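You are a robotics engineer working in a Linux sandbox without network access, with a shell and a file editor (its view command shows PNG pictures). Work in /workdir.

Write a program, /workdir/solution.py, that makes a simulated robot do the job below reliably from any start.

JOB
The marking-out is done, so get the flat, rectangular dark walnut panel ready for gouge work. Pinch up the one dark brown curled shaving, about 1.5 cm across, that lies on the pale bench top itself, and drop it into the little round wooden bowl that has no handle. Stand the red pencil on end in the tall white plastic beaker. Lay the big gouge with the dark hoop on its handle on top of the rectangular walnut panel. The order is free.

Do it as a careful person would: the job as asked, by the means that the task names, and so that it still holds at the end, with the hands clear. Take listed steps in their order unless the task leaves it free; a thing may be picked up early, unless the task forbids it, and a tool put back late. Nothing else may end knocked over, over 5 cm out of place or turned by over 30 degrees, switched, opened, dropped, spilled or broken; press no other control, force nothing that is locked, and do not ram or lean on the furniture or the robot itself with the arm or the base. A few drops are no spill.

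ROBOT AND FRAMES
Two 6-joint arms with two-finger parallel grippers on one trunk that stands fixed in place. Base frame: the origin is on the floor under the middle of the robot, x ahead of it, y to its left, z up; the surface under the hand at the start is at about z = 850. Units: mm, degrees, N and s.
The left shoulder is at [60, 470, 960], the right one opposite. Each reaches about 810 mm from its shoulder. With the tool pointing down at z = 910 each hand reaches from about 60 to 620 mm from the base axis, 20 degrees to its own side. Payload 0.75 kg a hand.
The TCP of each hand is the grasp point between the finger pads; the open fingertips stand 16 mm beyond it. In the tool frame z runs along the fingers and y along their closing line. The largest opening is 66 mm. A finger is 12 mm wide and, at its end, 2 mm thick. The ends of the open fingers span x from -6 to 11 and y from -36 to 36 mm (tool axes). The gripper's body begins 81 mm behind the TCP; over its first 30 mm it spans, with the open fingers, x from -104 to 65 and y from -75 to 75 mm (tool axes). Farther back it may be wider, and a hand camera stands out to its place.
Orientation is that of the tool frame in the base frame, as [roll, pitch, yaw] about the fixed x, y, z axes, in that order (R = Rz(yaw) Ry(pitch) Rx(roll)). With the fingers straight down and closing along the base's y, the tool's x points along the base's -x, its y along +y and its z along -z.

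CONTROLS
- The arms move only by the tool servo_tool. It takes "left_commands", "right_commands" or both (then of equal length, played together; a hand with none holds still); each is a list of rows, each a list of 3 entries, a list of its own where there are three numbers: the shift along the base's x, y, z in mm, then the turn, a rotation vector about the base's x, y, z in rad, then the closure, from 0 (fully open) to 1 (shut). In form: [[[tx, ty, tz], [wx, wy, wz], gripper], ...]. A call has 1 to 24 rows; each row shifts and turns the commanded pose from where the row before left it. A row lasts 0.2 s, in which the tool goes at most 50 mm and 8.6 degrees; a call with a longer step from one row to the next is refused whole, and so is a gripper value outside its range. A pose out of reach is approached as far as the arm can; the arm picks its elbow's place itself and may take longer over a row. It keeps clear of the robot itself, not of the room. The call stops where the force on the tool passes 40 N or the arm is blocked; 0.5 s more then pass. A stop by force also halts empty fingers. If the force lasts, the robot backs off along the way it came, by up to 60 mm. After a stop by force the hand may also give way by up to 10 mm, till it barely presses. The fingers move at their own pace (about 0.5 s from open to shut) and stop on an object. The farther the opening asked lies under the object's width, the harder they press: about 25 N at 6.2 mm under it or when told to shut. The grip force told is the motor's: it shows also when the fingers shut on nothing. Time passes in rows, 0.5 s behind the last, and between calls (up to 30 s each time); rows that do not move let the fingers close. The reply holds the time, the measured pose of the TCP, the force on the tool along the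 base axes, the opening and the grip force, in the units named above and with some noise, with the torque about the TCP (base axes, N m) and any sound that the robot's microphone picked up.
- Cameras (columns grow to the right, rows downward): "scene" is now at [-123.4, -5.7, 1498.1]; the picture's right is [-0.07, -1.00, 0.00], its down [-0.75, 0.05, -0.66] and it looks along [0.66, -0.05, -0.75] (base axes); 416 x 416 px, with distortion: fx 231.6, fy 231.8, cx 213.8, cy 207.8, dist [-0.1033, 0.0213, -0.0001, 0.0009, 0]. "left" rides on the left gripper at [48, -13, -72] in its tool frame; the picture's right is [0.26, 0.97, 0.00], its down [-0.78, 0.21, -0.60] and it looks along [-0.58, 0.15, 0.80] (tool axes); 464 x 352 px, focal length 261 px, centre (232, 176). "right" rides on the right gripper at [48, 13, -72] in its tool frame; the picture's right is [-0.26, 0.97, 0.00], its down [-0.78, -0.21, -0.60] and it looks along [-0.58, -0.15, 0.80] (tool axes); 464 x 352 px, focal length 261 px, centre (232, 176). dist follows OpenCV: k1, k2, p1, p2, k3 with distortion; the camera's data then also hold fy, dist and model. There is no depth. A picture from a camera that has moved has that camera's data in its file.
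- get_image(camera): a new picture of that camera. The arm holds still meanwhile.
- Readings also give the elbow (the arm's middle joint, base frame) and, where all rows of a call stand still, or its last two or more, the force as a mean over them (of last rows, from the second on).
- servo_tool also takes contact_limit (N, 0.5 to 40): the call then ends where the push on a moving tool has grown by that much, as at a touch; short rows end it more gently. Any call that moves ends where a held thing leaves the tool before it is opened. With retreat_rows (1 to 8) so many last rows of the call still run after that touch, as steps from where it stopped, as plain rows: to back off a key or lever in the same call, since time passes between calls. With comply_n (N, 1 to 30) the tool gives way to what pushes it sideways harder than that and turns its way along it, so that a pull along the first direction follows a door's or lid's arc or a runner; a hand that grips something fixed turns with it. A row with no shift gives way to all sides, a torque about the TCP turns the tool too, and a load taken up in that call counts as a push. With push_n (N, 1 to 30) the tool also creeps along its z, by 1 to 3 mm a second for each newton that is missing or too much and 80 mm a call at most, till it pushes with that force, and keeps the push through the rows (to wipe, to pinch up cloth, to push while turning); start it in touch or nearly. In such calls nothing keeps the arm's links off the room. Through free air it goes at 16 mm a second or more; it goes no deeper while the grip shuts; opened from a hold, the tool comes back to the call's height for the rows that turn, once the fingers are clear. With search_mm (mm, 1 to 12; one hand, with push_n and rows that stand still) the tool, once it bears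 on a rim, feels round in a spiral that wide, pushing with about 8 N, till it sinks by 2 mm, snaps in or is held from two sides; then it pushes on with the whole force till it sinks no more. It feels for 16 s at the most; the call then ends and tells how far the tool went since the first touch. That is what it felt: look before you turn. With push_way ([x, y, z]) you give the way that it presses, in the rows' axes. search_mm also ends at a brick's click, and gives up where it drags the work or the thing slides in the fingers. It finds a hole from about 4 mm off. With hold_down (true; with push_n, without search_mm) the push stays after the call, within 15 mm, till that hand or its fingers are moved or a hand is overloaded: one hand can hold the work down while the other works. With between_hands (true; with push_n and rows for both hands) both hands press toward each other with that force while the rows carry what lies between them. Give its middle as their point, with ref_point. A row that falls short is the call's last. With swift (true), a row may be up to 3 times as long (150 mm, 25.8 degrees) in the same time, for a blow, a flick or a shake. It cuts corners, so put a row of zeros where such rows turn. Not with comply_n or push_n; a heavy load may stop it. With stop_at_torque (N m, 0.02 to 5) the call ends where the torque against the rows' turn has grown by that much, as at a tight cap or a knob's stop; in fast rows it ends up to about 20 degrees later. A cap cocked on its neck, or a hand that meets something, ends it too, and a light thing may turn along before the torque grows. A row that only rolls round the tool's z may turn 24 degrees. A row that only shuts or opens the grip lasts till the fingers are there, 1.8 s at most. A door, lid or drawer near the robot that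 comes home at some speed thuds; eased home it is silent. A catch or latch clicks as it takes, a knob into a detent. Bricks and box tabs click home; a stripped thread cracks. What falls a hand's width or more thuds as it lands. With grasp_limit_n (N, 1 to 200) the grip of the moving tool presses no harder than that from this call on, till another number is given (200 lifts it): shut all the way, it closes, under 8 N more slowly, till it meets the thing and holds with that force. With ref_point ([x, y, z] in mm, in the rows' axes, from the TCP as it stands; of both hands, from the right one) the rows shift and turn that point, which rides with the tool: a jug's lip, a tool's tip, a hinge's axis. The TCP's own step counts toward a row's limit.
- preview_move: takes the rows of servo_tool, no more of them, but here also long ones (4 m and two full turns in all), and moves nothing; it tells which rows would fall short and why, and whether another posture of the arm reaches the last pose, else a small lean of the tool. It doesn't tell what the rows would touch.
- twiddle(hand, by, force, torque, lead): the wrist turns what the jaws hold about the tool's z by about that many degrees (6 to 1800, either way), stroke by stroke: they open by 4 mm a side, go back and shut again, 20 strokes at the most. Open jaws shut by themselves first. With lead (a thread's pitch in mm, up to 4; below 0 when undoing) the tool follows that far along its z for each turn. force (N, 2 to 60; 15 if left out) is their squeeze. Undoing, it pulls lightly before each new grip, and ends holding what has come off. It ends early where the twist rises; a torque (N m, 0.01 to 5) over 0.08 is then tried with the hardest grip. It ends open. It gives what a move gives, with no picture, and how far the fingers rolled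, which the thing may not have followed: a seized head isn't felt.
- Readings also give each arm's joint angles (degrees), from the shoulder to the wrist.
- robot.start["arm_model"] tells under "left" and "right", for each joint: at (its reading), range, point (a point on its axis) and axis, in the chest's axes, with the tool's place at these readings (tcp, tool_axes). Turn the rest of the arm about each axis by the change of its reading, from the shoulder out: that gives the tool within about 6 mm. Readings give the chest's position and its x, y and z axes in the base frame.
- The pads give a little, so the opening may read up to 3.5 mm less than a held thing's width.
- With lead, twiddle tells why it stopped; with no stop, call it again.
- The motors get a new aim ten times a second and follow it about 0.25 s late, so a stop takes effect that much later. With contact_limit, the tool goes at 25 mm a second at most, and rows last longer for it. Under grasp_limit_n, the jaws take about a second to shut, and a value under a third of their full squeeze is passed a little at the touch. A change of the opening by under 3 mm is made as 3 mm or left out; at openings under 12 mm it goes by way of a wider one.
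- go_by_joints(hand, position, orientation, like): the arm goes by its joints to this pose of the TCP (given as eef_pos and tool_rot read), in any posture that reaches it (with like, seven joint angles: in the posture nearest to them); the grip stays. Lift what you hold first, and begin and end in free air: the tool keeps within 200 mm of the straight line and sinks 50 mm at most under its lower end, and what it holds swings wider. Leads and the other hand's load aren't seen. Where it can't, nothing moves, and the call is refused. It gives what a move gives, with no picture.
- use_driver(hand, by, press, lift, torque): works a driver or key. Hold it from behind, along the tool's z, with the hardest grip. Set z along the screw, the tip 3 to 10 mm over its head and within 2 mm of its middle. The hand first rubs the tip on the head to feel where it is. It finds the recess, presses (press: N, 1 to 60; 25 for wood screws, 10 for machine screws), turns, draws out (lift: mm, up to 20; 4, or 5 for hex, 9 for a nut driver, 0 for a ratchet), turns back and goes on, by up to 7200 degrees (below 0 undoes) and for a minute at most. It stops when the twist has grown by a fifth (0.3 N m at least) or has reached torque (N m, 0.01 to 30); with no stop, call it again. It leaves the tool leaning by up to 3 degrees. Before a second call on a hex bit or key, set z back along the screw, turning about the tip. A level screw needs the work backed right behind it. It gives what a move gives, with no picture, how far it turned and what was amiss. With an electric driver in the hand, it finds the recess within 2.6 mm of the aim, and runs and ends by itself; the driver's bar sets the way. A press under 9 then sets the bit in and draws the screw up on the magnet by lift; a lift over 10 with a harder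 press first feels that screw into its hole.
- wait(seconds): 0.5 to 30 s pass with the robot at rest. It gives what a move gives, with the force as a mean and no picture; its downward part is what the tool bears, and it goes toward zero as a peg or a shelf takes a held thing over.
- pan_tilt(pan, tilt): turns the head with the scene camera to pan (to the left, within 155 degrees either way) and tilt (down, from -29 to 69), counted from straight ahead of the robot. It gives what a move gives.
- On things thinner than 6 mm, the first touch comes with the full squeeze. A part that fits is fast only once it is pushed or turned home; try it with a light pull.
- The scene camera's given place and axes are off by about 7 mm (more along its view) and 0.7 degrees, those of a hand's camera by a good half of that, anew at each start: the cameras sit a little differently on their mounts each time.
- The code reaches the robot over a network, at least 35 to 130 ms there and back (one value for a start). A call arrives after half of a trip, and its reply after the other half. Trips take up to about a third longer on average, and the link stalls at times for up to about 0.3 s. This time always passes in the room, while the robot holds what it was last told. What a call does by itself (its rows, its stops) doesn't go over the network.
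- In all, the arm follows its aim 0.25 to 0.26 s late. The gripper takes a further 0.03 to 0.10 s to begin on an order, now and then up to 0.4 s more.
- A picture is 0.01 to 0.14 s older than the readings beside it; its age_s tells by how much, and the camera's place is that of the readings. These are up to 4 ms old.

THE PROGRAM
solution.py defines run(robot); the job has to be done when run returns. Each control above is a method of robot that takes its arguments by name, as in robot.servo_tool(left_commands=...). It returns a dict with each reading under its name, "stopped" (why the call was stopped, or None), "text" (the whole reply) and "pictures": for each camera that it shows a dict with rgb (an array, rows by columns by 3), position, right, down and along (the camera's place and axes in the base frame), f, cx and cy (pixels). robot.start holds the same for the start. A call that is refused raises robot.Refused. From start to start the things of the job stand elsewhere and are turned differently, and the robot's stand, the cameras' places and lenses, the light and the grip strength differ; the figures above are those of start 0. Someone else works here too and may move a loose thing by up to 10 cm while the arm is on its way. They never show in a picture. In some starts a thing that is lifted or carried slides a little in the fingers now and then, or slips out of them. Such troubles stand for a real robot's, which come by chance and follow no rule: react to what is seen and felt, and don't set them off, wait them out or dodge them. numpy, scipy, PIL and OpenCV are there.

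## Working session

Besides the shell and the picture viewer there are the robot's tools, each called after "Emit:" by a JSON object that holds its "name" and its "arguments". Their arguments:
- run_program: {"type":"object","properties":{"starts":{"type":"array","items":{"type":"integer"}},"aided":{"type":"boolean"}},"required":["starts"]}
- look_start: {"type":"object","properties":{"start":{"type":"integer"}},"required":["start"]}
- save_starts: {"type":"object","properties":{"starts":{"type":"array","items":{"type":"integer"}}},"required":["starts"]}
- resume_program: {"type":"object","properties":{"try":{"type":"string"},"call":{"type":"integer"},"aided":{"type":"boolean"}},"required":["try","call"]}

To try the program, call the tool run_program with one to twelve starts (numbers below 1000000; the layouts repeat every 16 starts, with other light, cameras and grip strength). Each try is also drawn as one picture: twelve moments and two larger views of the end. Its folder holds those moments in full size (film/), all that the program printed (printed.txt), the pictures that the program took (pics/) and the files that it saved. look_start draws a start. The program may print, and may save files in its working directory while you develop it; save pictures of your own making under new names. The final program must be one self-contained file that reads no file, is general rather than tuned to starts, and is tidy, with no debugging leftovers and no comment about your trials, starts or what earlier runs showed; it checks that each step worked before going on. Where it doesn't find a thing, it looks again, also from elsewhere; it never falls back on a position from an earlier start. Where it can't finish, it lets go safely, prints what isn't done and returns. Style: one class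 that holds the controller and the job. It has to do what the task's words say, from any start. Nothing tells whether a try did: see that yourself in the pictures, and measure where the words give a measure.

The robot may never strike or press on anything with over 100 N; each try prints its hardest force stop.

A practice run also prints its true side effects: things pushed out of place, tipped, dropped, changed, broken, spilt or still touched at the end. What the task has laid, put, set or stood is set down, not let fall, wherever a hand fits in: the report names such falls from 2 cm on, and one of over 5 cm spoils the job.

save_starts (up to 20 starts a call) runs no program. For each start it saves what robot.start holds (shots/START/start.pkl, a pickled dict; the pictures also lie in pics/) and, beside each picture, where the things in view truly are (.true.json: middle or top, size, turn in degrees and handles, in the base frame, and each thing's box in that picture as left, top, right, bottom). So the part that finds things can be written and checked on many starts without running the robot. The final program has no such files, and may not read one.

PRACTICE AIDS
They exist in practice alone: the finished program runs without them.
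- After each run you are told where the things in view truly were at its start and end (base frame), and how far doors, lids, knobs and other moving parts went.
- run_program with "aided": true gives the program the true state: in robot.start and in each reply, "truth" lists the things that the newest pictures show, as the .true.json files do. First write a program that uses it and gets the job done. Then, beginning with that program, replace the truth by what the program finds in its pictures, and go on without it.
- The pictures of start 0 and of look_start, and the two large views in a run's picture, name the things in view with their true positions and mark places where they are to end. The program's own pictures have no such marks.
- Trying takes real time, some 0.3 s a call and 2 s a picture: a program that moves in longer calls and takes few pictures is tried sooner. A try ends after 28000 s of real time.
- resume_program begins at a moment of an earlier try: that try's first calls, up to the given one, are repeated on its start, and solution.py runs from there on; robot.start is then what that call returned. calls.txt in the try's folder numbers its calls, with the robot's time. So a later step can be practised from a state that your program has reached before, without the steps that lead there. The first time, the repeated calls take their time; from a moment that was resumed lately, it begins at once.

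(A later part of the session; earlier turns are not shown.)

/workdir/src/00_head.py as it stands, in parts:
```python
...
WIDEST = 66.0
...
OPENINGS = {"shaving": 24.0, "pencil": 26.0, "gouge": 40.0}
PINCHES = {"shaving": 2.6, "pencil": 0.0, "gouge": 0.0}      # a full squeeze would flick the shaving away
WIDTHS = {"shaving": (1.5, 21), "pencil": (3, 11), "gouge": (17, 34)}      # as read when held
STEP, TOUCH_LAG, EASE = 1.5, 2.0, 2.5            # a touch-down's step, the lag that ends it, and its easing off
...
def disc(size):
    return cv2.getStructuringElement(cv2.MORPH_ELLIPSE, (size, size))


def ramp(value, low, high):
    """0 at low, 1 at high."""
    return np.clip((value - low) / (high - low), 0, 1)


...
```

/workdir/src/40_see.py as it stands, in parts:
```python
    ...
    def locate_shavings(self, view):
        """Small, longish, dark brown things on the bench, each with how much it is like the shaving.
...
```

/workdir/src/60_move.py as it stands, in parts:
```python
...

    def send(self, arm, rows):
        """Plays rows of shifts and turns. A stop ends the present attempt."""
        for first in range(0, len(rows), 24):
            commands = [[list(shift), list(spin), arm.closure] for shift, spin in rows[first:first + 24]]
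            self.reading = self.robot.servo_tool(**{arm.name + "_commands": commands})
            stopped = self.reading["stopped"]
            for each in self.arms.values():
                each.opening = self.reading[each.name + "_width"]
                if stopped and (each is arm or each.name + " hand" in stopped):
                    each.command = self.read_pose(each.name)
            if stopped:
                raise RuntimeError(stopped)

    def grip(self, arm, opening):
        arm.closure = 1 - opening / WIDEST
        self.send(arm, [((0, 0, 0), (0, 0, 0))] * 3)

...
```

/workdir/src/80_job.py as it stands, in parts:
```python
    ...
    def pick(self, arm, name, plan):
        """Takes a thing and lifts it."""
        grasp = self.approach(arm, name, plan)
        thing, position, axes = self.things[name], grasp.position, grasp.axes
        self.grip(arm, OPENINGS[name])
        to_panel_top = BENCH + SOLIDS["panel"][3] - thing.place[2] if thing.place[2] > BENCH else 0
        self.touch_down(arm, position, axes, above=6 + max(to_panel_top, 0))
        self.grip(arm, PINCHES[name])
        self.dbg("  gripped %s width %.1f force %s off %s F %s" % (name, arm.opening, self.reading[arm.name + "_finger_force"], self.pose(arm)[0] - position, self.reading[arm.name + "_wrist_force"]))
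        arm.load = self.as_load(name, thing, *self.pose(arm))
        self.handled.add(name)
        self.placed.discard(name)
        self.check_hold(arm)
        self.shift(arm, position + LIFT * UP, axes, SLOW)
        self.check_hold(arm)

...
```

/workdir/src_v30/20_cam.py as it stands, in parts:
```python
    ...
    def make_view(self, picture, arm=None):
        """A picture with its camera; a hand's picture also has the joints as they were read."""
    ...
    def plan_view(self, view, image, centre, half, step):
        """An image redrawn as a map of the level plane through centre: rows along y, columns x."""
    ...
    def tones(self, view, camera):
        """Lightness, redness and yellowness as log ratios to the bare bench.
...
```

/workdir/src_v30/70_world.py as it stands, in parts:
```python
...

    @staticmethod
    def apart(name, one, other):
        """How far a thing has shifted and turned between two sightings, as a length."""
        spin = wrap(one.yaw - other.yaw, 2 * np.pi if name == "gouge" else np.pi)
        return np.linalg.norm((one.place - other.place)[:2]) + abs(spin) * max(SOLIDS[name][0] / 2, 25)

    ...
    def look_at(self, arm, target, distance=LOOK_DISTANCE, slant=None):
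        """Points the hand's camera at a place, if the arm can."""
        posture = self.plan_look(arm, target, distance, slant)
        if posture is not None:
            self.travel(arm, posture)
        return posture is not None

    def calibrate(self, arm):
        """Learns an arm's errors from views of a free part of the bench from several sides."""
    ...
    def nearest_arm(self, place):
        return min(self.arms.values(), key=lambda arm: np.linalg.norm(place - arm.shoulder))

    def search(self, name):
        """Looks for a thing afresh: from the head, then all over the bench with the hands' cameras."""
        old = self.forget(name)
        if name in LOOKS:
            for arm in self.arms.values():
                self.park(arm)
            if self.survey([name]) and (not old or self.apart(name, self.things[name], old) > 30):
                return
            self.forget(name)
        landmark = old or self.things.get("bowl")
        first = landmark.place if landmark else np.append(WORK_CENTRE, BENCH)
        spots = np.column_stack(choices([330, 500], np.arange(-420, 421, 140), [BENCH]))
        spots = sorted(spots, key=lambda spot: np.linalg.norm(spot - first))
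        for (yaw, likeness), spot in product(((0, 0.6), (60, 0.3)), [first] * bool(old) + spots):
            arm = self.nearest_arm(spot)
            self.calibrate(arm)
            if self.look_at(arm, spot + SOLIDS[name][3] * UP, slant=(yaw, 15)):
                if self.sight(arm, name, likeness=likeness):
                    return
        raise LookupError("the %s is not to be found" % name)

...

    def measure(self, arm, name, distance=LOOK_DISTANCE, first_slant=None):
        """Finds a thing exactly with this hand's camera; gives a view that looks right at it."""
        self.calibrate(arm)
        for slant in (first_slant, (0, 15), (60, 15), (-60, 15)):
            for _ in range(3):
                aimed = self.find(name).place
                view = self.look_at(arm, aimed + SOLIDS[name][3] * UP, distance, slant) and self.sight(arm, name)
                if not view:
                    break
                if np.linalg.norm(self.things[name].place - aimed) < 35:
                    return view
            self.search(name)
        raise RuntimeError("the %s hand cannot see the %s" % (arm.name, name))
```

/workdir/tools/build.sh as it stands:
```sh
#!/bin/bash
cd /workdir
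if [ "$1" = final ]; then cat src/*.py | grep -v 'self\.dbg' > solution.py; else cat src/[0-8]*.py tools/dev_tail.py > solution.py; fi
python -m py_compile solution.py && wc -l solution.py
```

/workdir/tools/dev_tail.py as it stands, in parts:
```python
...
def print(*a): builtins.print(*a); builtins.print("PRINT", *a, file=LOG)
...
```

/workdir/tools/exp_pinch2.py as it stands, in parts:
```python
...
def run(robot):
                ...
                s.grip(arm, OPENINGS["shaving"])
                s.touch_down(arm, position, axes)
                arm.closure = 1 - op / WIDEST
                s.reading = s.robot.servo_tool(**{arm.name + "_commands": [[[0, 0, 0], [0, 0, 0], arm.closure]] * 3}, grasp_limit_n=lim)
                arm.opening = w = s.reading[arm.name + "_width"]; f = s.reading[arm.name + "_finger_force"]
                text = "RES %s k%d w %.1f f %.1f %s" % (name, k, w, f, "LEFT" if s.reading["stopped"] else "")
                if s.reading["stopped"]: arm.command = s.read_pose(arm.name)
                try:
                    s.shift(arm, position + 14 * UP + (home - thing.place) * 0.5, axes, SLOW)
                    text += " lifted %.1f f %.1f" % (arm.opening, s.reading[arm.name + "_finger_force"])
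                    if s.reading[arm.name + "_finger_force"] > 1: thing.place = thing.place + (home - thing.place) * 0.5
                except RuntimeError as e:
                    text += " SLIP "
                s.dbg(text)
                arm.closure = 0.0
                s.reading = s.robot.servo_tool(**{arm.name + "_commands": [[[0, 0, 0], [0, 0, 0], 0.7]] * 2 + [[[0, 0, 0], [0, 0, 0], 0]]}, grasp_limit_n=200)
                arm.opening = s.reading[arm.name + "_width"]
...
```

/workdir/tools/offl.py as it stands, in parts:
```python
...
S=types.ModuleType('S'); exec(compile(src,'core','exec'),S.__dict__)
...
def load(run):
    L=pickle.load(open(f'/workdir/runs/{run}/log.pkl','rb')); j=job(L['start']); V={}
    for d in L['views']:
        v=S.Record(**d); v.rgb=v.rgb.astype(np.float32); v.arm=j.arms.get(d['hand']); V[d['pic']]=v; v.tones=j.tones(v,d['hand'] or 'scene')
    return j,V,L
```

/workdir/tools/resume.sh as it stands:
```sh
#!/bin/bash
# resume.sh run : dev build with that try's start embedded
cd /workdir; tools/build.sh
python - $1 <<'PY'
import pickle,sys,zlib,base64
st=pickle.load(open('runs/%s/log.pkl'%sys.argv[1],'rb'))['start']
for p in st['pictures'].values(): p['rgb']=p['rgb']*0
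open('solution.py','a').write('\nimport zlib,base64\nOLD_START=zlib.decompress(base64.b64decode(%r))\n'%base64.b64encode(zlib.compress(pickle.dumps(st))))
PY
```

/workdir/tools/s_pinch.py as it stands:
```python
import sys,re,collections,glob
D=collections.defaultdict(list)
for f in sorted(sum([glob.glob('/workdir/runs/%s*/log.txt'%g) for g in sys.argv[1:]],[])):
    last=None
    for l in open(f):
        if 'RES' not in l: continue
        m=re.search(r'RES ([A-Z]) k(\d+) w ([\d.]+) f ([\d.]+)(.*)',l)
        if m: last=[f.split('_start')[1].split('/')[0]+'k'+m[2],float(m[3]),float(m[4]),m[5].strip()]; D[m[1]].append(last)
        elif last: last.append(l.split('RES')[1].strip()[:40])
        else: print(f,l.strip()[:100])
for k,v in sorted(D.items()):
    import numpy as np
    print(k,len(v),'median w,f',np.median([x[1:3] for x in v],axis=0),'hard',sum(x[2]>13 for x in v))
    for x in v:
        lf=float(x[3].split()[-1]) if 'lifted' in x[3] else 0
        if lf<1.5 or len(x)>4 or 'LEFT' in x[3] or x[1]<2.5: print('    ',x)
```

```bash
cd /workdir; tail -3 runs/034_start105/calls.txt; cat > solution.py <<'E'
def run(robot):
    def show(tag, r):
        print(tag, [(t["name"], t["centre"]) for t in r.get("truth") or [] if "shav" in t["name"] or "curl" in t["name"]])
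    print(robot.start["left_eef_pos"], robot.start["left_tool_rot"])
    for c in ("left", "right", "scene"): show(c, robot.get_image(camera=c))
    for pan, tilt in ((0, 69), (60, 60), (-60, 60)):
        robot.pan_tilt(pan=pan, tilt=tilt); show((pan, tilt), robot.get_image(camera="scene"))
    robot.pan_tilt(pan=0, tilt=48)
    for o in ([180, 0, 180], [180, 0, 90], [180, 0, -90]):
        try:
            r = robot.go_by_joints(hand="left", position=[220, 120, 1200], orientation=o); show(o, robot.get_image(camera="scene")); show("L", robot.get_image(camera="left"))
        except robot.Refused as e: print(str(e)[:80])
E
```

```text
82 121.2 s get_image
83 123.4 s servo_tool
84 123.5 s get_image
```

Emit:
{"name": "resume_program", "arguments": {"try": "034_start105", "call": 84, "aided": true}}

```text
start 105: the program ran to its end; ended at 139 s after 19 calls; force stops 0; side effects: walnut curl is still touched; picture: runs/035_start105/film.png
truly, at the start (base frame, mm): small wooden bowl middle [512.0, 346.0, 864.0], turned 52.0 degrees; pencil middle [278.0, -82.0, 854.0], turned -113.0 degrees; white plastic beaker middle [434.0, -345.0, 933.0], turned -113.0 degrees; hooped carving gouge middle [532.0, -95.0, 863.0], turned -89.0 degrees; walnut panel middle [420.0, 2.0, 861.0], turned 91.0 degrees; one-hand bar clamp middle [631.0, -315.0, 789.0], turned 10.0 degrees
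truly, at the end (base frame, mm): small wooden bowl middle [512.0, 346.0, 864.0], turned 52.0 degrees; pencil middle [278.0, -82.0, 854.0], turned -113.0 degrees; white plastic beaker middle [434.0, -345.0, 933.0], turned -113.0 degrees; hooped carving gouge middle [532.0, -95.0, 863.0], turned -89.0 degrees; walnut panel middle [420.0, 2.0, 861.0], turned 91.0 degrees
[390.9, 305.4, 992.6] [-176.8, -19.1, -102.9]
left []
right []
scene []
(0, 69) []
(60, 60) []
(-60, 60) []
[180, 0, 180] []
L []
[180, 0, 90] []
L []
[180, 0, -90] []
L []
```

```bash
cd /workdir; ls runs/035_start105/pics | grep png | tr '\n' ' '; python - <<'E'
import glob,cv2,numpy as np
fs=sorted(glob.glob('/workdir/runs/035_start105/pics/*.png'))
fs=[f for f in fs if not f.split('/')[-1].startswith('000')]
ims=[cv2.imread(f) for f in fs]
sel=[i for i,f in enumerate(fs) if 'left' in f][:2]+[i for i,f in enumerate(fs) if 'scene' in f][1:2]+[i for i,f in enumerate(fs) if 'scene' in f][4:7]
g=lambda im:(255*(im/255.)**0.55).astype('uint8')
t=[cv2.resize(g(ims[i]),(440,400)) for i in sel]
cv2.imwrite('/workdir/viz/m.png',np.vstack([np.hstack(t[:3]),np.hstack(t[3:6])]))
E
```

```text
102_left.png 103_left.png 104_right.png 105_scene.png 107_scene.png 109_scene.png 111_scene.png 114_scene.png 115_left.png 117_scene.png 118_left.png 120_scene.png 121_left.png 
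```

View /workdir/viz/m.png

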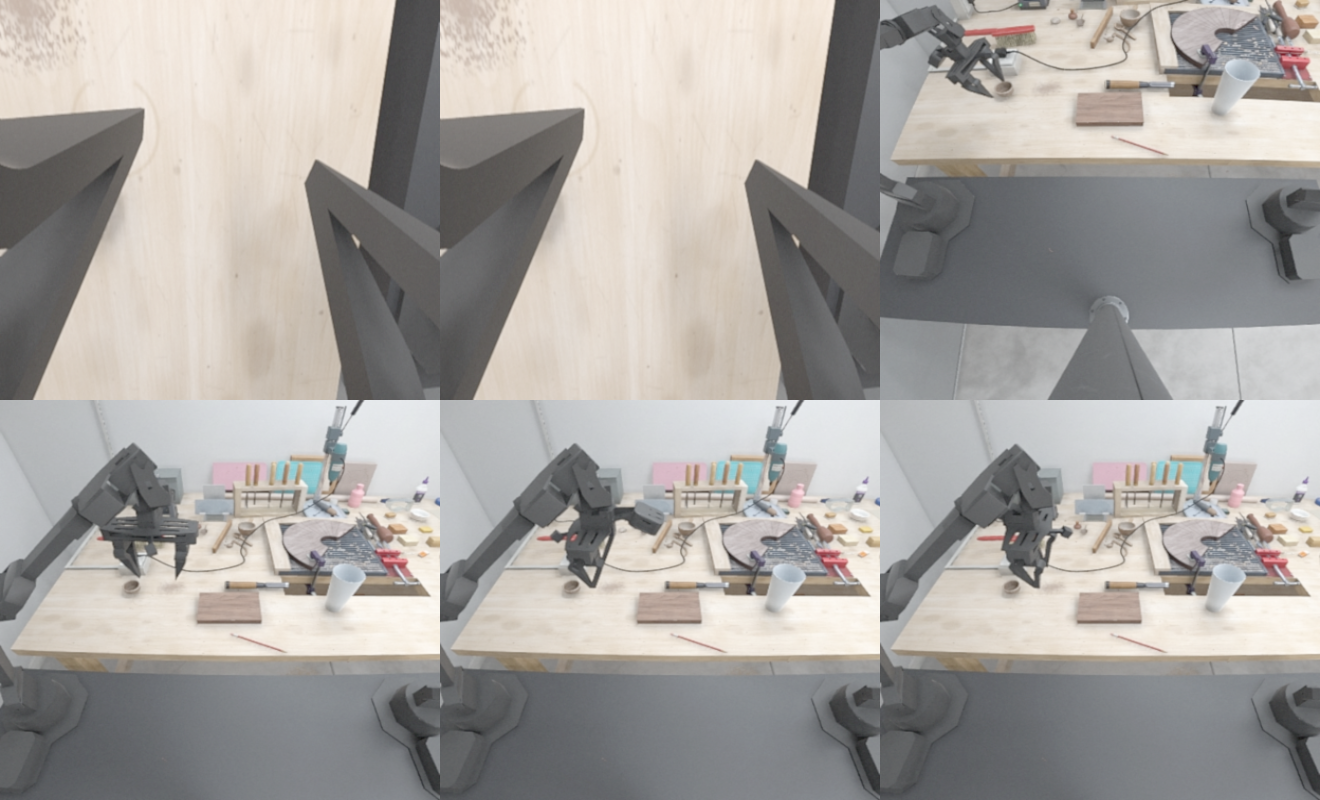

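```bash
cd /workdir; sed -i 's/^VARIANTS = .*/VARIANTS = dict(R=(2.6, 5), U=(2.6, 7.5), V=(3.2, 6))/; s/position + 14 \* UP/position + 9 * UP/' tools/exp_pinch2.py; cat src/[0-8]*.py tools/dev_tail.py tools/exp_pinch2.py > solution.py; python -m py_compile solution.py
```

```text
(no output)
```

Emit:
{"name": "run_program", "arguments": {"starts": [4,105,213,96,99,104]}}

```text
start 4: the program ran to its end; ended at 293 s after 214 calls; force stops 0; side effects: none; picture: runs/036_start4/film.png
truly, at the start (base frame, mm): small wooden bowl middle [548.0, 317.0, 864.0], turned 45.0 degrees; pencil middle [347.0, -69.0, 854.0], turned 3.0 degrees; white plastic beaker middle [495.0, -273.0, 933.0], turned 151.0 degrees; hooped carving gouge middle [553.0, 107.0, 863.0], turned 86.0 degrees; walnut panel middle [367.0, 134.0, 861.0], turned -1.0 degrees
truly, at the end (base frame, mm): small wooden bowl middle [548.0, 317.0, 864.0], turned 45.0 degrees; pencil middle [347.0, -69.0, 854.0], turned 3.0 degrees; white plastic beaker middle [495.0, -273.0, 933.0], turned 151.0 degrees; hooped carving gouge middle [553.0, 107.0, 863.0], turned 86.0 degrees; walnut panel middle [367.0, 134.0, 861.0], turned -1.0 degrees; hand brush middle [850.0, 470.0, 889.0], turned -82.0 degrees

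start 105: the program ran to its end; ended at 806 s after 583 calls; force stops 0; side effects: none; picture: runs/036_start105/film.png
truly, at the start (base frame, mm): small wooden bowl middle [512.0, 346.0, 864.0], turned 52.0 degrees; pencil middle [278.0, -82.0, 854.0], turned -113.0 degrees; white plastic beaker middle [434.0, -345.0, 933.0], turned -113.0 degrees; hooped carving gouge middle [532.0, -95.0, 863.0], turned -89.0 degrees; walnut panel middle [420.0, 2.0, 861.0], turned 91.0 degrees; one-hand bar clamp middle [631.0, -315.0, 789.0], turned 10.0 degrees
truly, at the end (base frame, mm): curled shaving middle [376.0, 302.0, 852.0], turned -165.0 degrees; small wooden bowl middle [512.0, 346.0, 864.0], turned 52.0 degrees; pencil middle [278.0, -82.0, 854.0], turned -113.0 degrees; white plastic beaker middle [434.0, -345.0, 933.0], turned -113.0 degrees; hooped carving gouge middle [532.0, -95.0, 863.0], turned -89.0 degrees; walnut panel middle [420.0, 2.0, 861.0], turned 91.0 degrees; drill plug middle [650.0, 370.0, 905.0], turned 0.0 degrees; hand brush middle [800.0, 420.0, 889.0], turned -82.0 degrees

start 213: the program ran to its end; ended at 798 s after 581 calls; force stops 0; side effects: none; picture: runs/036_start213/film.png
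truly, at the start (base frame, mm): small wooden bowl middle [527.0, 409.0, 864.0], turned 173.0 degrees; pencil middle [359.0, -67.0, 854.0], turned -157.0 degrees; white plastic beaker middle [382.0, -195.0, 933.0], turned 25.0 degrees; hooped carving gouge middle [548.0, 48.0, 863.0], turned -90.0 degrees; walnut panel middle [332.0, 128.0, 861.0], turned 155.0 degrees
truly, at the end (base frame, mm): curled shaving middle [412.0, 406.0, 852.0], turned 113.0 degrees; small wooden bowl middle [527.0, 409.0, 864.0], turned 173.0 degrees; pencil middle [359.0, -67.0, 854.0], turned -157.0 degrees; white plastic beaker middle [382.0, -195.0, 933.0], turned 25.0 degrees; hooped carving gouge middle [548.0, 48.0, 863.0], turned -90.0 degrees; walnut panel middle [332.0, 128.0, 861.0], turned 155.0 degrees; drill plug middle [650.0, 470.0, 905.0], turned 0.0 degrees; hand brush middle [800.0, 520.0, 889.0], turned -82.0 degrees

start 96: the program ran to its end; ended at 855 s after 626 calls; force stops 1, the hardest at 40 N; side effects: none; picture: runs/036_start96/film.png
truly, at the start (base frame, mm): small wooden bowl middle [542.0, 341.0, 864.0], turned -75.0 degrees; pencil middle [285.0, -53.0, 854.0], turned 75.0 degrees; white plastic beaker middle [315.0, -223.0, 933.0], turned -51.0 degrees; hooped carving gouge middle [522.0, 42.0, 863.0], turned -76.0 degrees; walnut panel middle [320.0, 197.0, 861.0], turned -144.0 degrees
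truly, at the end (base frame, mm): curled shaving middle [456.0, 297.0, 851.0], turned -76.0 degrees; small wooden bowl middle [542.0, 341.0, 864.0], turned -75.0 degrees; pencil middle [285.0, -53.0, 854.0], turned 75.0 degrees; white plastic beaker middle [315.0, -223.0, 933.0], turned -51.0 degrees; hooped carving gouge middle [522.0, 42.0, 863.0], turned -76.0 degrees; walnut panel middle [320.0, 197.0, 861.0], turned -144.0 degrees; hand brush middle [800.0, 520.0, 889.0], turned -82.0 degrees; curved offcut middle [792.0, 60.0, 852.0], turned -90.0 degrees; cherry plank middle [880.0, 133.0, 865.0], turned -15.0 degrees

start 99: the program ran to its end; ended at 80 s after 53 calls; force stops 0; side effects: none; picture: runs/036_start99/film.png
truly, at the start (base frame, mm): small wooden bowl middle [507.0, 252.0, 864.0], turned -49.0 degrees; pencil middle [400.0, -76.0, 854.0], turned -154.0 degrees; white plastic beaker middle [404.0, -238.0, 933.0], turned 95.0 degrees; hooped carving gouge middle [570.0, -2.0, 863.0], turned 88.0 degrees; walnut panel middle [321.0, 138.0, 861.0], turned -114.0 degrees; drill plug middle [650.0, 420.0, 905.0], turned 0.0 degrees
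truly, at the end (base frame, mm): small wooden bowl middle [520.0, 253.0, 864.0], turned -49.0 degrees; pencil middle [400.0, -76.0, 854.0], turned -154.0 degrees; white plastic beaker middle [404.0, -238.0, 933.0], turned 95.0 degrees; hooped carving gouge middle [570.0, -2.0, 863.0], turned 88.0 degrees; walnut panel middle [321.0, 138.0, 861.0], turned -114.0 degrees; drill plug middle [650.0, 420.0, 905.0], turned 0.0 degrees; hand brush middle [800.0, 470.0, 889.0], turned -82.0 degrees; whittled bird blank middle [800.0, 53.0, 864.0], turned -67.0 degrees

start 104: the program ran to its end; ended at 774 s after 585 calls; force stops 1, the hardest at 40 N; side effects: none; picture: runs/036_start104/film.png
truly, at the start (base frame, mm): small wooden bowl middle [520.0, 382.0, 864.0], turned -62.0 degrees; pencil middle [321.0, -97.0, 854.0], turned 171.0 degrees; white plastic beaker middle [431.0, -215.0, 933.0], turned -71.0 degrees; hooped carving gouge middle [557.0, 76.0, 863.0], turned 109.0 degrees; walnut panel middle [401.0, 101.0, 861.0], turned -93.0 degrees
truly, at the end (base frame, mm): curled shaving middle [448.0, 279.0, 852.0], turned 84.0 degrees; small wooden bowl middle [520.0, 382.0, 864.0], turned -62.0 degrees; pencil middle [321.0, -97.0, 854.0], turned 171.0 degrees; white plastic beaker middle [431.0, -215.0, 933.0], turned -71.0 degrees; hooped carving gouge middle [557.0, 76.0, 863.0], turned 109.0 degrees; walnut panel middle [401.0, 101.0, 861.0], turned -93.0 degrees; hand brush middle [800.0, 520.0, 889.0], turned -82.0 degrees; curved offcut middle [792.0, 60.0, 852.0], turned -90.0 degrees
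```

```bash
cd /workdir; python tools/s_pinch.py 036
```

```text
R 53 median w,f [4.5 6. ] hard 4
     ['104k2', 4.6, 5.9, 'lifted 4.6 f 6.8', 'moved 19']
     ['104k8', 1.0, 0.0, 'lifted 1.9 f 0.0']
     ['104k26', 1.6, 0.2, 'lifted 1.6 f 0.5']
     ['104k32', 3.8, 3.0, 'lifted 3.8 f 3.4', 'moved 18']
     ['105k24', 2.9, 29.0, 'lifted 2.9 f 28.4', 'moved 17']
     ['105k30', 3.8, 5.1, 'lifted 3.8 f 5.1', 'moved 19']
     ['105k33', 4.8, 6.4, 'lifted 4.8 f 5.9', 'moved 15']
     ['4k5', 17.8, 3.7, 'lifted 1.9 f 0.1']
     ['4k11', 1.9, 0.3, 'lifted 1.9 f 0.0', 'LOST']
     ['96k5', 14.7, 3.7, 'lifted 2.1 f 0.1']
     ['96k23', 16.1, 2.7, 'lifted 1.4 f 0.0']
     ['96k32', 4.6, 6.9, 'lifted 4.6 f 6.9', 'moved 25']
U 53 median w,f [4.4 7.8] hard 2
     ['104k0', 3.8, 4.8, 'lifted 3.8 f 4.3', 'moved 24']
     ['104k24', 2.1, 6.8, 'LEFT lifted 2.2 f 0.0']
     ['105k16', 2.2, 0.2, 'lifted 2.6 f 1.4']
     ['105k34', 4.8, 4.7, 'lifted 4.8 f 5.3', 'moved 20']
     ['213k14', 4.8, 5.0, 'lifted 4.8 f 5.7', 'moved 17']
     ['4k9', 3.5, 8.1, 'lifted 3.5 f 8.2', 'moved 23']
     ['96k0', 3.7, 7.9, 'lifted 3.5 f 7.9', 'moved 26']
     ['96k9', 3.0, 32.4, 'lifted 3.0 f 32.0', 'moved 17']
     ['96k12', 4.8, 5.4, 'lifted 4.8 f 4.3', 'moved 16']
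     ['96k21', 2.1, 0.1, 'lifted 2.1 f 0.1']
     ['96k33', 2.1, 0.1, 'lifted 2.1 f 0.0']
     ['99k1', 2.0, 0.1, 'lifted 2.0 f 0.1', 'LOST']
V 52 median w,f [4.4 6.8] hard 9
     ['104k34', 3.4, 20.4, 'LEFT lifted 3.4 f 20.0']
     ['105k2', 20.2, 4.0, 'lifted 4.2 f 0.2']
     ['105k17', 3.8, 3.3, 'SLIP']
     ['213k3', 3.0, 32.5, 'LEFT lifted 3.0 f 32.5']
     ['213k12', 3.0, 32.9, 'LEFT lifted 3.0 f 33.6', 'moved 15']
     ['4k1', 3.2, 21.8, 'LEFT lifted 3.2 f 21.7']
     ['4k4', 3.2, 22.2, 'LEFT lifted 3.2 f 22.0']
     ['4k7', 2.7, 0.1, 'lifted 2.7 f 0.0']
     ['96k7', 4.1, 0.5, 'LEFT lifted 3.9 f 0.0']
     ['96k16', 11.7, 4.2, 'lifted 3.9 f 0.0']
```

```bash
cd /workdir; tail -22 runs/036_start99/log.txt | cut -c1-150; echo; tail -16 runs/036_start4/log.txt | cut -c1-150; echo; for r in 036_start96 036_start104 034_start107; do grep -B4 -A1 STOP runs/$r/log.txt | cut -c1-190 | head -14; done; ls runs/036_start99/pics | tail -8 | tr '\n' ' '; ls runs/036_start4/pics | tail -8 | tr '\n' ' '
```

```text
[26 p8 t43]   step -1.5 at -1.3 F [3.7, -3.3, 6.3] xy [0.2 0.2]
[27 p8 t44]   step -3.0 at -1.7 F [7.1, -4.9, 11.9] xy [0.4 0.3]
[28 p8 t44]   step -4.5 at -1.7 F [6.0, -4.7, 14.4] xy [0.6 0.3]
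[29 p8 t45]   eased -0.0 F [5.3, -3.6, 5.2] xy [0.3 0.3]
[31 p8 t49]   shift miss [1.6 0.4 1.6]
[31 p8 t49] RES R k0 w 3.9 f 5.2  lifted 3.9 f 4.4
[34 p9 t52]   hand shaving (place=([436.6, 259.9, 850. ]), yaw=(1.83), fit=(1.0), mode=0, info=([ 1. ,  1.1,  2.2, 13.3,  0.1]))
[37 p9 t61]   shift miss [-0.8 -0.5 -0.5]
[38 p9 t63]   shift miss [ 0.4  1.  -0.9]
[39 p9 t64]   step 4.5 at 3.1 F [2.4, -2.4, 5.8] xy [-1.4 -0.9]
[40 p9 t65]   step 3.0 at 2.2 F [1.6, -1.3, 5.3] xy [-1.1 -0.8]
[41 p9 t66]   step 1.5 at 1.8 F [3.3, -2.1, 7.5] xy [-0.8 -0.9]
[42 p9 t66]   step 0.0 at 0.4 F [3.8, -2.3, 6.3] xy [-0.6 -1.1]
[43 p9 t67]   step -1.5 at -1.8 F [2.4, -1.0, 8.7] xy [-0.7 -1. ]
[44 p9 t68]   step -3.0 at -1.8 F [0.9, -1.4, 10.4] xy [-0.7 -0.9]
[45 p9 t68]   step -4.5 at -1.9 F [4.9, -1.6, 14.6] xy [-0.4 -0.8]
[46 p9 t69]   eased 0.1 F [2.0, -0.1, 4.2] xy [-0.7 -0.8]
[48 p9 t74]   shift miss [-1.5  0.3 -0.6]
[48 p9 t74] RES U k1 w 2.0 f 0.1  lifted 2.0 f 0.1
[51 p10 t77]   hand shaving False
[53 p11 t80]   hand shaving False
[53 p11 t80] RES LOST

[194 p22 t270] RES V k10 w 4.6 f 5.6  lifted 4.9 f 5.4
[197 p23 t274]   hand shaving (place=([460.4, 225.4, 850. ]), yaw=(1.63), fit=(1.0), mode=0, info=([ 1. ,  0.7,  3. , 15.3,  0.1]))
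[199 p23 t277]   shift miss [0.2 0.4 0.8]
[200 p23 t279]   shift miss [ 0.3 -0.4 -0.2]
[201 p23 t280]   step 4.5 at 1.6 F [-10.5, 6.4, 0.2] xy [-1.4  2.3]
[202 p23 t281]   step 3.0 at 0.5 F [-6.3, 3.8, 2.5] xy [-1.6  2.5]
[203 p23 t281]   step 1.5 at 0.1 F [-3.0, 3.0, 3.8] xy [-1.7  2.5]
[204 p23 t282]   step 0.0 at -0.2 F [-4.2, 2.6, 5.8] xy [-1.6  2.5]
[205 p23 t283]   step -1.5 at -0.2 F [1.9, -1.3, 10.0] xy [-1.3  2.4]
[206 p23 t284]   step -3.0 at -0.3 F [-2.5, 2.4, 9.8] xy [-1.2  2.4]
[207 p23 t284]   eased -0.0 F [-9.9, 6.1, 3.2] xy [-1.5  2.5]
[209 p23 t288]   shift miss [ 1.7 -1.3  4. ]
[209 p23 t288] RES R k11 w 1.9 f 0.3  lifted 1.9 f 0.0
[212 p24 t291]   hand shaving False
[214 p25 t293]   hand shaving False
[214 p25 t293] RES LOST

[144 p16 t203]   step -1.5 at -1.7 F [0.0, 0.7, 8.9] xy [-0.5 -0.6]
[145 p16 t204]   step -3.0 at -1.7 F [5.8, -1.1, 13.2] xy [-0.4 -0.6]
[146 p16 t204]   step -4.5 at -1.8 F [-0.7, 1.9, 14.8] xy [-0.4 -0.7]
[147 p16 t205]   eased -0.0 F [-5.8, 3.4, 2.5] xy [-0.5 -0.6]
   STOP {'left_eef_pos': [477.0, 301.9, 871.0], 'left_wrist_force': [-7.5, 2.8, 0.9], 'left_mean force': [-2.11, 2.27, 4.53], 'left_width': 4.1, 'left_finger_force': 0.5, 'right_eef_pos': [2
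[149 p16 t208]   shift miss [-3.7  3.2 -4.1]
[403 p38 t534]   step 0.0 at 0.2 F [0.3, -0.7, 7.3] xy [-0.6  1. ]
[404 p38 t535]   step -1.5 at 0.1 F [1.4, -1.0, 11.6] xy [-0.4  1. ]
[405 p38 t536]   step -3.0 at 0.1 F [0.4, -0.7, 15.5] xy [-0.1  1. ]
[406 p38 t536]   eased 0.1 F [-5.1, 0.9, 3.5] xy [-0.6  1. ]
   STOP {'left_eef_pos': [428.4, 277.3, 869.7], 'left_wrist_force': [-4.0, 0.5, 2.9], 'left_mean force': [-8.88, 4.07, 3.1], 'left_width': 2.1, 'left_finger_force': 6.8, 'right_eef_pos': [28
[408 p38 t540]   shift miss [-5.  -8.1  2.3]
--
[562 p50 t741]   step 0.0 at 0.6 F [0.3, 1.3, 5.4] xy [ 0.1 -0.1]
[563 p50 t742]   step -1.5 at 0.0 F [3.0, -0.8, 11.0] xy [ 0.8 -0.3]
[564 p50 t742]   step -3.0 at -0.1 F [6.1, -1.8, 15.0] xy [ 1.  -0.3]
[565 p50 t743]   eased 0.1 F [-1.3, 0.3, 3.2] xy [ 0.7 -0.2]
   STOP {'left_eef_pos': [449.8, 277.8, 867.7], 'left_wrist_force': [-2.2, 0.5, -0.5], 'left_mean force': [-3.15, 1.07, 3.0], 'left_width': 3.4, 'left_finger_force': 20.4, 'right_eef_pos': [
[567 p50 t748]   shift miss [-1.6 -0.1 -3.9]
[41 p9 t70]   step 1.5 at 2.1 F [1.3, -1.8, 5.3] xy [ 0.8 -0.3]
[42 p9 t71]   step 0.0 at 1.5 F [1.3, -2.7, 8.1] xy [ 0.7 -0.3]
[43 p9 t72]   step -1.5 at 1.4 F [1.9, -4.1, 13.2] xy [ 1.  -0.4]
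[44 p9 t72]   eased -0.1 F [1.1, -2.2, 3.8] xy [ 0.7 -0.2]
   STOP {'left_eef_pos': [490.0, 320.9, 869.8], 'left_wrist_force': [-1.1, 0.3, -0.9], 'left_mean force': [0.55, -1.56, 3.54], 'left_width': 2.1, 'left_finger_force': 0.0, 'right_eef_pos': [
[46 p9 t75]   shift miss [-4.8  1.  -9.6]
--
[247 p28 t354]   step 1.5 at 1.5 F [-11.5, 7.4, 5.1] xy [-1.3  1.4]
[248 p28 t354]   step 0.0 at 1.5 F [-10.0, 5.7, 8.4] xy [-1.1  1.3]
[249 p28 t355]   step -1.5 at 1.6 F [-10.4, 5.3, 9.8] xy [-1.   1.4]
[250 p28 t356]   eased 0.0 F [-15.3, 8.7, 4.1] xy [-1.2  1.4]
   STOP {'left_eef_pos': [500.3, 297.8, 884.2], 'left_wrist_force': [-5.4, 3.0, -1.0], 'left_width': 1.9, 'left_finger_force': 0.0, 'right_eef_pos': [281.7, -500.4, 1156.4], 'right_wrist_for
[252 p28 t359] RES P k13 w 2.9 f 3.6  SLIP 
--
022_left.json 022_left.png 041_left.json 041_left.png 062_left.json 062_left.png 064_left.json 064_left.png 212_left.json 212_left.png 228_left.json 228_left.png 244_left.json 244_left.png 246_left.json 246_left.png 
```

```bash
cd /workdir; grep -h STOP runs/036_start96/log.txt runs/036_start104/log.txt runs/034_start107/log.txt | grep -o "'left_wrist_force[^]]*\]" | tr '\n' ' '; python - <<'E'
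import cv2,numpy as np
fs=['036_start99/pics/041','036_start99/pics/062','036_start99/pics/064','036_start4/pics/228','036_start4/pics/244','036_start4/pics/246']
t=[cv2.imread('/workdir/runs/%s_left.png'%f) for f in fs]
cv2.imwrite('/workdir/viz/m.png',np.vstack([np.hstack(t[:3]),np.hstack(t[3:6])]))
E
```

```text
'left_wrist_force': [-7.5, 2.8, 0.9] 'left_wrist_force': [-4.0, 0.5, 2.9] 'left_wrist_force': [-2.2, 0.5, -0.5] 'left_wrist_force': [-1.1, 0.3, -0.9] 'left_wrist_force': [-5.4, 3.0, -1.0] 'left_wrist_force': [-3.8, 3.2, -1.3] 
```

View /workdir/viz/m.png

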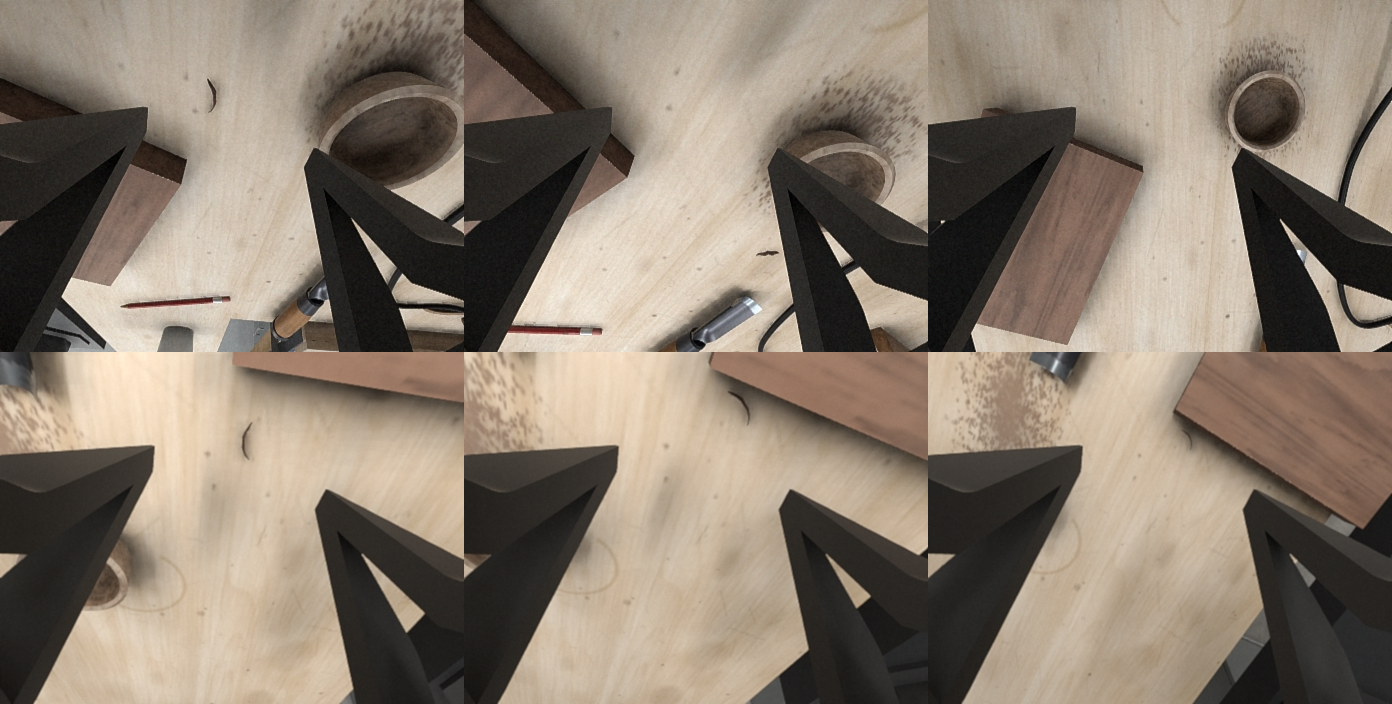

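```bash
cd /workdir; python - <<'E'
p='src/60_move.py'; s=open(p).read()
s=s.replace('''    def send(self, arm, rows):''','''    def send(self, arm, rows, **options):''').replace('''_commands": commands})''','''_commands": commands}, **options)''')
s=s.replace('''    def grip(self, arm, opening):
        arm.closure = 1 - opening / WIDEST
        self.send(arm, [((0, 0, 0), (0, 0, 0))] * 3)''','''    def grip(self, arm, opening, force=FULL_FORCE):
        arm.closure = 1 - opening / WIDEST
        self.send(arm, [((0, 0, 0), (0, 0, 0))] * 3, grasp_limit_n=force)''')
open(p,'w').write(s)
p='src/00_head.py'; s=open(p).read()
s=s.replace('''PINCHES = {"shaving": 2.6, "pencil": 0.0, "gouge": 0.0}      # a full squeeze would flick the shaving away
''','''FULL_FORCE = 200
PINCHES = {"shaving": (2.6, 7.5),                # opening and force: quick or hard jaws would flick it away
           "pencil": (0, FULL_FORCE), "gouge": (0, FULL_FORCE)}
''')
open(p,'w').write(s)
p='src/80_job.py'; s=open(p).read()
s=s.replace("self.grip(arm, PINCHES[name])","self.grip(arm, *PINCHES[name])")
open(p,'w').write(s)
E
cat > /tmp/t.py <<'E'
import sys,json; sys.path.insert(0,'/workdir/tools')
from offl import *
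j,V,L=load('032_start4'); v0=V[10]; j.things={n:S.Record(**t) for n,t in v0.things.items()}; arm=j.arms['left']; arm.errors=v0.arms['left']['errors']
j.reading={'left_width':66}; rows=[]
for k in (228,244,246):
    f='/workdir/runs/036_start4/pics/%d_left'%k; d=json.load(open(f+'.json')); d['rgb']=cv2.imread(f+'.png')[...,::-1]
    if k==228: print(d.keys())
    v=j.make_view(d,arm); print(k,[(x.place[:2],round(float(x.fit),2),x.mode,(x.info*100).round()) for x in j.locate_shavings(v)])
    c=np.array([458,208,852.]); tones,shown,points=j.plan_view(v,v.tones,c,35,0.7); rgb,_,_=j.plan_view(v,v.rgb,c,35,0.7)
    light=tones[...,0]; ground=cv2.medianBlur(np.uint8(S.ramp(light,-2,0.55)*255),25)/100-2; depth=ground-light
    g=lambda a,lo,hi: np.repeat((S.ramp(a,lo,hi)*255)[...,None],3,2)
    rows.append(np.hstack([rgb,g(depth,0,.54),g(depth>0.27,0,1),g(4.5*cv2.morphologyEx(np.float32(tones[...,1]), cv2.MORPH_TOPHAT, S.disc(13))*S.ramp(light,-0.3,-0.6),0,0.54),g(cv2.morphologyEx(np.float32(light), cv2.MORPH_BLACKHAT, S.disc(9)),0,0.54)]))
cv2.imwrite('/workdir/viz/m.png',cv2.resize(np.vstack(rows).clip(0,255).astype('uint8'),None,fx=1.8,fy=1.8,interpolation=cv2.INTER_NEAREST)[...,::-1])
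E
python /tmp/t.py
```

```text
dict_keys(['position', 'right', 'down', 'along', 'f', 'cx', 'cy', 'age_s', 'rgb'])
228 [(array([460.3, 225.4]), 1.0, 0, array([ 100.,   68.,  298., 1534.,    6.])), (array([460.7, 225.3]), 1.0, 1, array([ 100.,   52.,  183., 1230.,    9.]))]
244 [(array([450.2, 201.7]), 1.0, 1, array([ 100.,   50.,  186., 1319.,    8.]))]
246 []
```

View /workdir/viz/m.png

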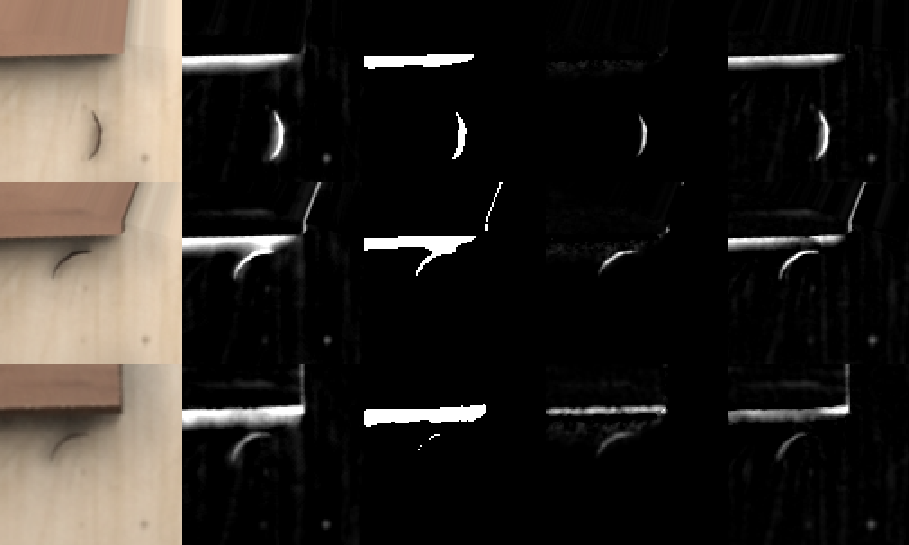

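```bash
cd /workdir; python - <<'E'
p='src/70_world.py'; s=open(p).read()
s=s.replace('''        for (yaw, likeness), spot in product(((0, 0.6), (60, 0.3)), [first] * bool(old) + spots):
            arm = self.nearest_arm(spot)
            self.calibrate(arm)
            if self.look_at(arm, spot + SOLIDS[name][3] * UP, slant=(yaw, 15)):
''','''        rounds = [(LOOK_DISTANCE, 0, 0.6), (self.look_distance(name), 60, 0.6), (self.look_distance(name), -60, 0.3)]
        for (distance, yaw, likeness), spot in product(rounds, [first] * bool(old) + spots):
            arm = self.nearest_arm(spot)
            self.calibrate(arm)
            if self.look_at(arm, spot + SOLIDS[name][3] * UP, distance, (yaw, 15)):
''')
s=s.replace('''    def search(self, name):''','''    @staticmethod
    def look_distance(name):
        return CLOSE_LOOK if name == "shaving" else LOOK_DISTANCE

    def search(self, name):''')
s=s.replace('''    def measure(self, arm, name, distance=LOOK_DISTANCE, first_slant=None):''','''    def measure(self, arm, name, distance=None, first_slant=None):''')
s=s.replace('''        self.calibrate(arm)
        for slant in (first_slant''','''        self.calibrate(arm)
        distance = distance or self.look_distance(name)
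        for slant in (first_slant''')
open(p,'w').write(s)
E
tools/resume.sh 024_start214; grep -n 'go_by_joints' runs/024_start214/calls.txt | head -12
```

```text
1499 solution.py
1:1 1.9 s go_by_joints
2:2 2.8 s go_by_joints
133:133 263.4 s go_by_joints
134:134 264.2 s go_by_joints
148:148 292.9 s go_by_joints
149:149 293.7 s go_by_joints
161:161 321.9 s go_by_joints
162:162 322.6 s go_by_joints
174:174 349.2 s go_by_joints
175:175 350.0 s go_by_joints
187:187 378.2 s go_by_joints
188:188 379.0 s go_by_joints
```

Emit:
{"name": "resume_program", "arguments": {"try": "024_start214", "call": 134}}

```text
start 214: the program ran to its end; ended at 1666 s after 674 calls; force stops 11, the hardest at 40 N; side effects: white tub tipped; white tub was pushed out of place; picture: runs/037_start214/film.png
truly, at the start (base frame, mm): small wooden bowl middle [548.0, 301.0, 864.0], turned -74.0 degrees; pencil middle [264.0, -25.0, 854.0], turned 84.0 degrees; white plastic beaker middle [439.0, -146.0, 933.0], turned 153.0 degrees; hooped carving gouge middle [569.0, 65.0, 863.0], turned 98.0 degrees; walnut panel middle [422.0, 97.0, 861.0], turned 66.0 degrees
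truly, at the end (base frame, mm): small wooden bowl middle [548.0, 301.0, 864.0], turned -75.0 degrees; pencil middle [408.0, -291.0, 857.0], turned 73.0 degrees; white plastic beaker middle [414.0, -252.0, 886.0], turned 159.0 degrees; hooped carving gouge middle [408.0, 102.0, 887.0], turned 60.0 degrees; walnut panel middle [411.0, 105.0, 861.0], turned 63.0 degrees
truly, parts that move: sliding clamp jaw slides from -88 (shut) to 85 (open) mm: -0.5 at the start, -0.5 to -0.5 on the way, -0.5 at the end; vice handle turns from 0 (shut) to 6300 (open) degrees: 3734 at the start, 3734 to 3734 on the way, 3734 at the end; vice jaw slides from 0 (shut) to 70 (open) mm: 41.5 at the start, 41.5 to 41.5 on the way, 41.5 at the end; clamp release lever turns from 0 (shut) to 18 (open) degrees: -0 at the start, -0 to -0 on the way, -0 at the end; clamp trigger turns from 0 (shut) to 18 (open) degrees: -0 at the start, -0 to -0 on the way, -0 at the end
ving is not to be found
A step failed: the right hand cannot take the gouge
A step failed: the right hand cannot take the gouge
A step failed: the right hand cannot take the gouge
A step failed: stopped in row 7 (right hand): the held thing left the tool; the commanded pose is now the measured one
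A step failed: stopped in row 6 (right hand): the held thing left the tool; the commanded pose is now the measured one
A step failed: stopped in row 4 (right hand): the force on the tool passed its limit at 40 N (the readings are from after the stop); the commanded pose is now the measured one
Backing off failed: stopped in row 2 (right hand): the force on the tool passed its limit at 40 N (the readings are from after the stop); the commanded pose is now the measured one
A step failed: stopped in row 4 (right hand): the force on the tool passed its limit at 40 N (the readings are from after the stop); the commanded pose is now the measured one
Backing off failed: stopped in row 4 (right hand): the force on the tool passed its limit at 40 N (the readings are from after the stop); the commanded pose is now the measured one
Backing off failed: stopped in row 3 (right hand): the force on the tool passed its limit at 40 N (the readings are from after the stop); the commanded pose is now the measured one
Backing off failed: stopped in row 3 (right hand): the force on the tool passed its limit at 40 N (the readings are from after the stop); the commanded pose is now the measured one
A step failed: stopped in row 3 (right hand): the force on the tool passed its limit at 40 N (the readings are from after the stop); the commanded pose is now the measured one
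A step failed: the shaving is not to be found
A step failed: stopped in row 4 (right hand): the force on the tool passed its limit at 40 N (the readings are from after the stop); the commanded pose is now the measured one
A step failed: stopped in row 6 (right hand): the force on the tool passed its limit at 40 N (the readings are from after the stop); the commanded pose is now the measured one
A step failed: stopped in row 7 (right hand): the force on the tool passed its limit at 40 N (the readings are from after the stop); the commanded pose is now the measured one
A step failed: stopped in row 5 (right hand): the force on the tool passed its limit at 40 N (the readings are from after the stop); the commanded pose is now the measured one
Not done: the shaving is not in the bowl
calls 674 pics 199 time 1665.5 cpu 212
```

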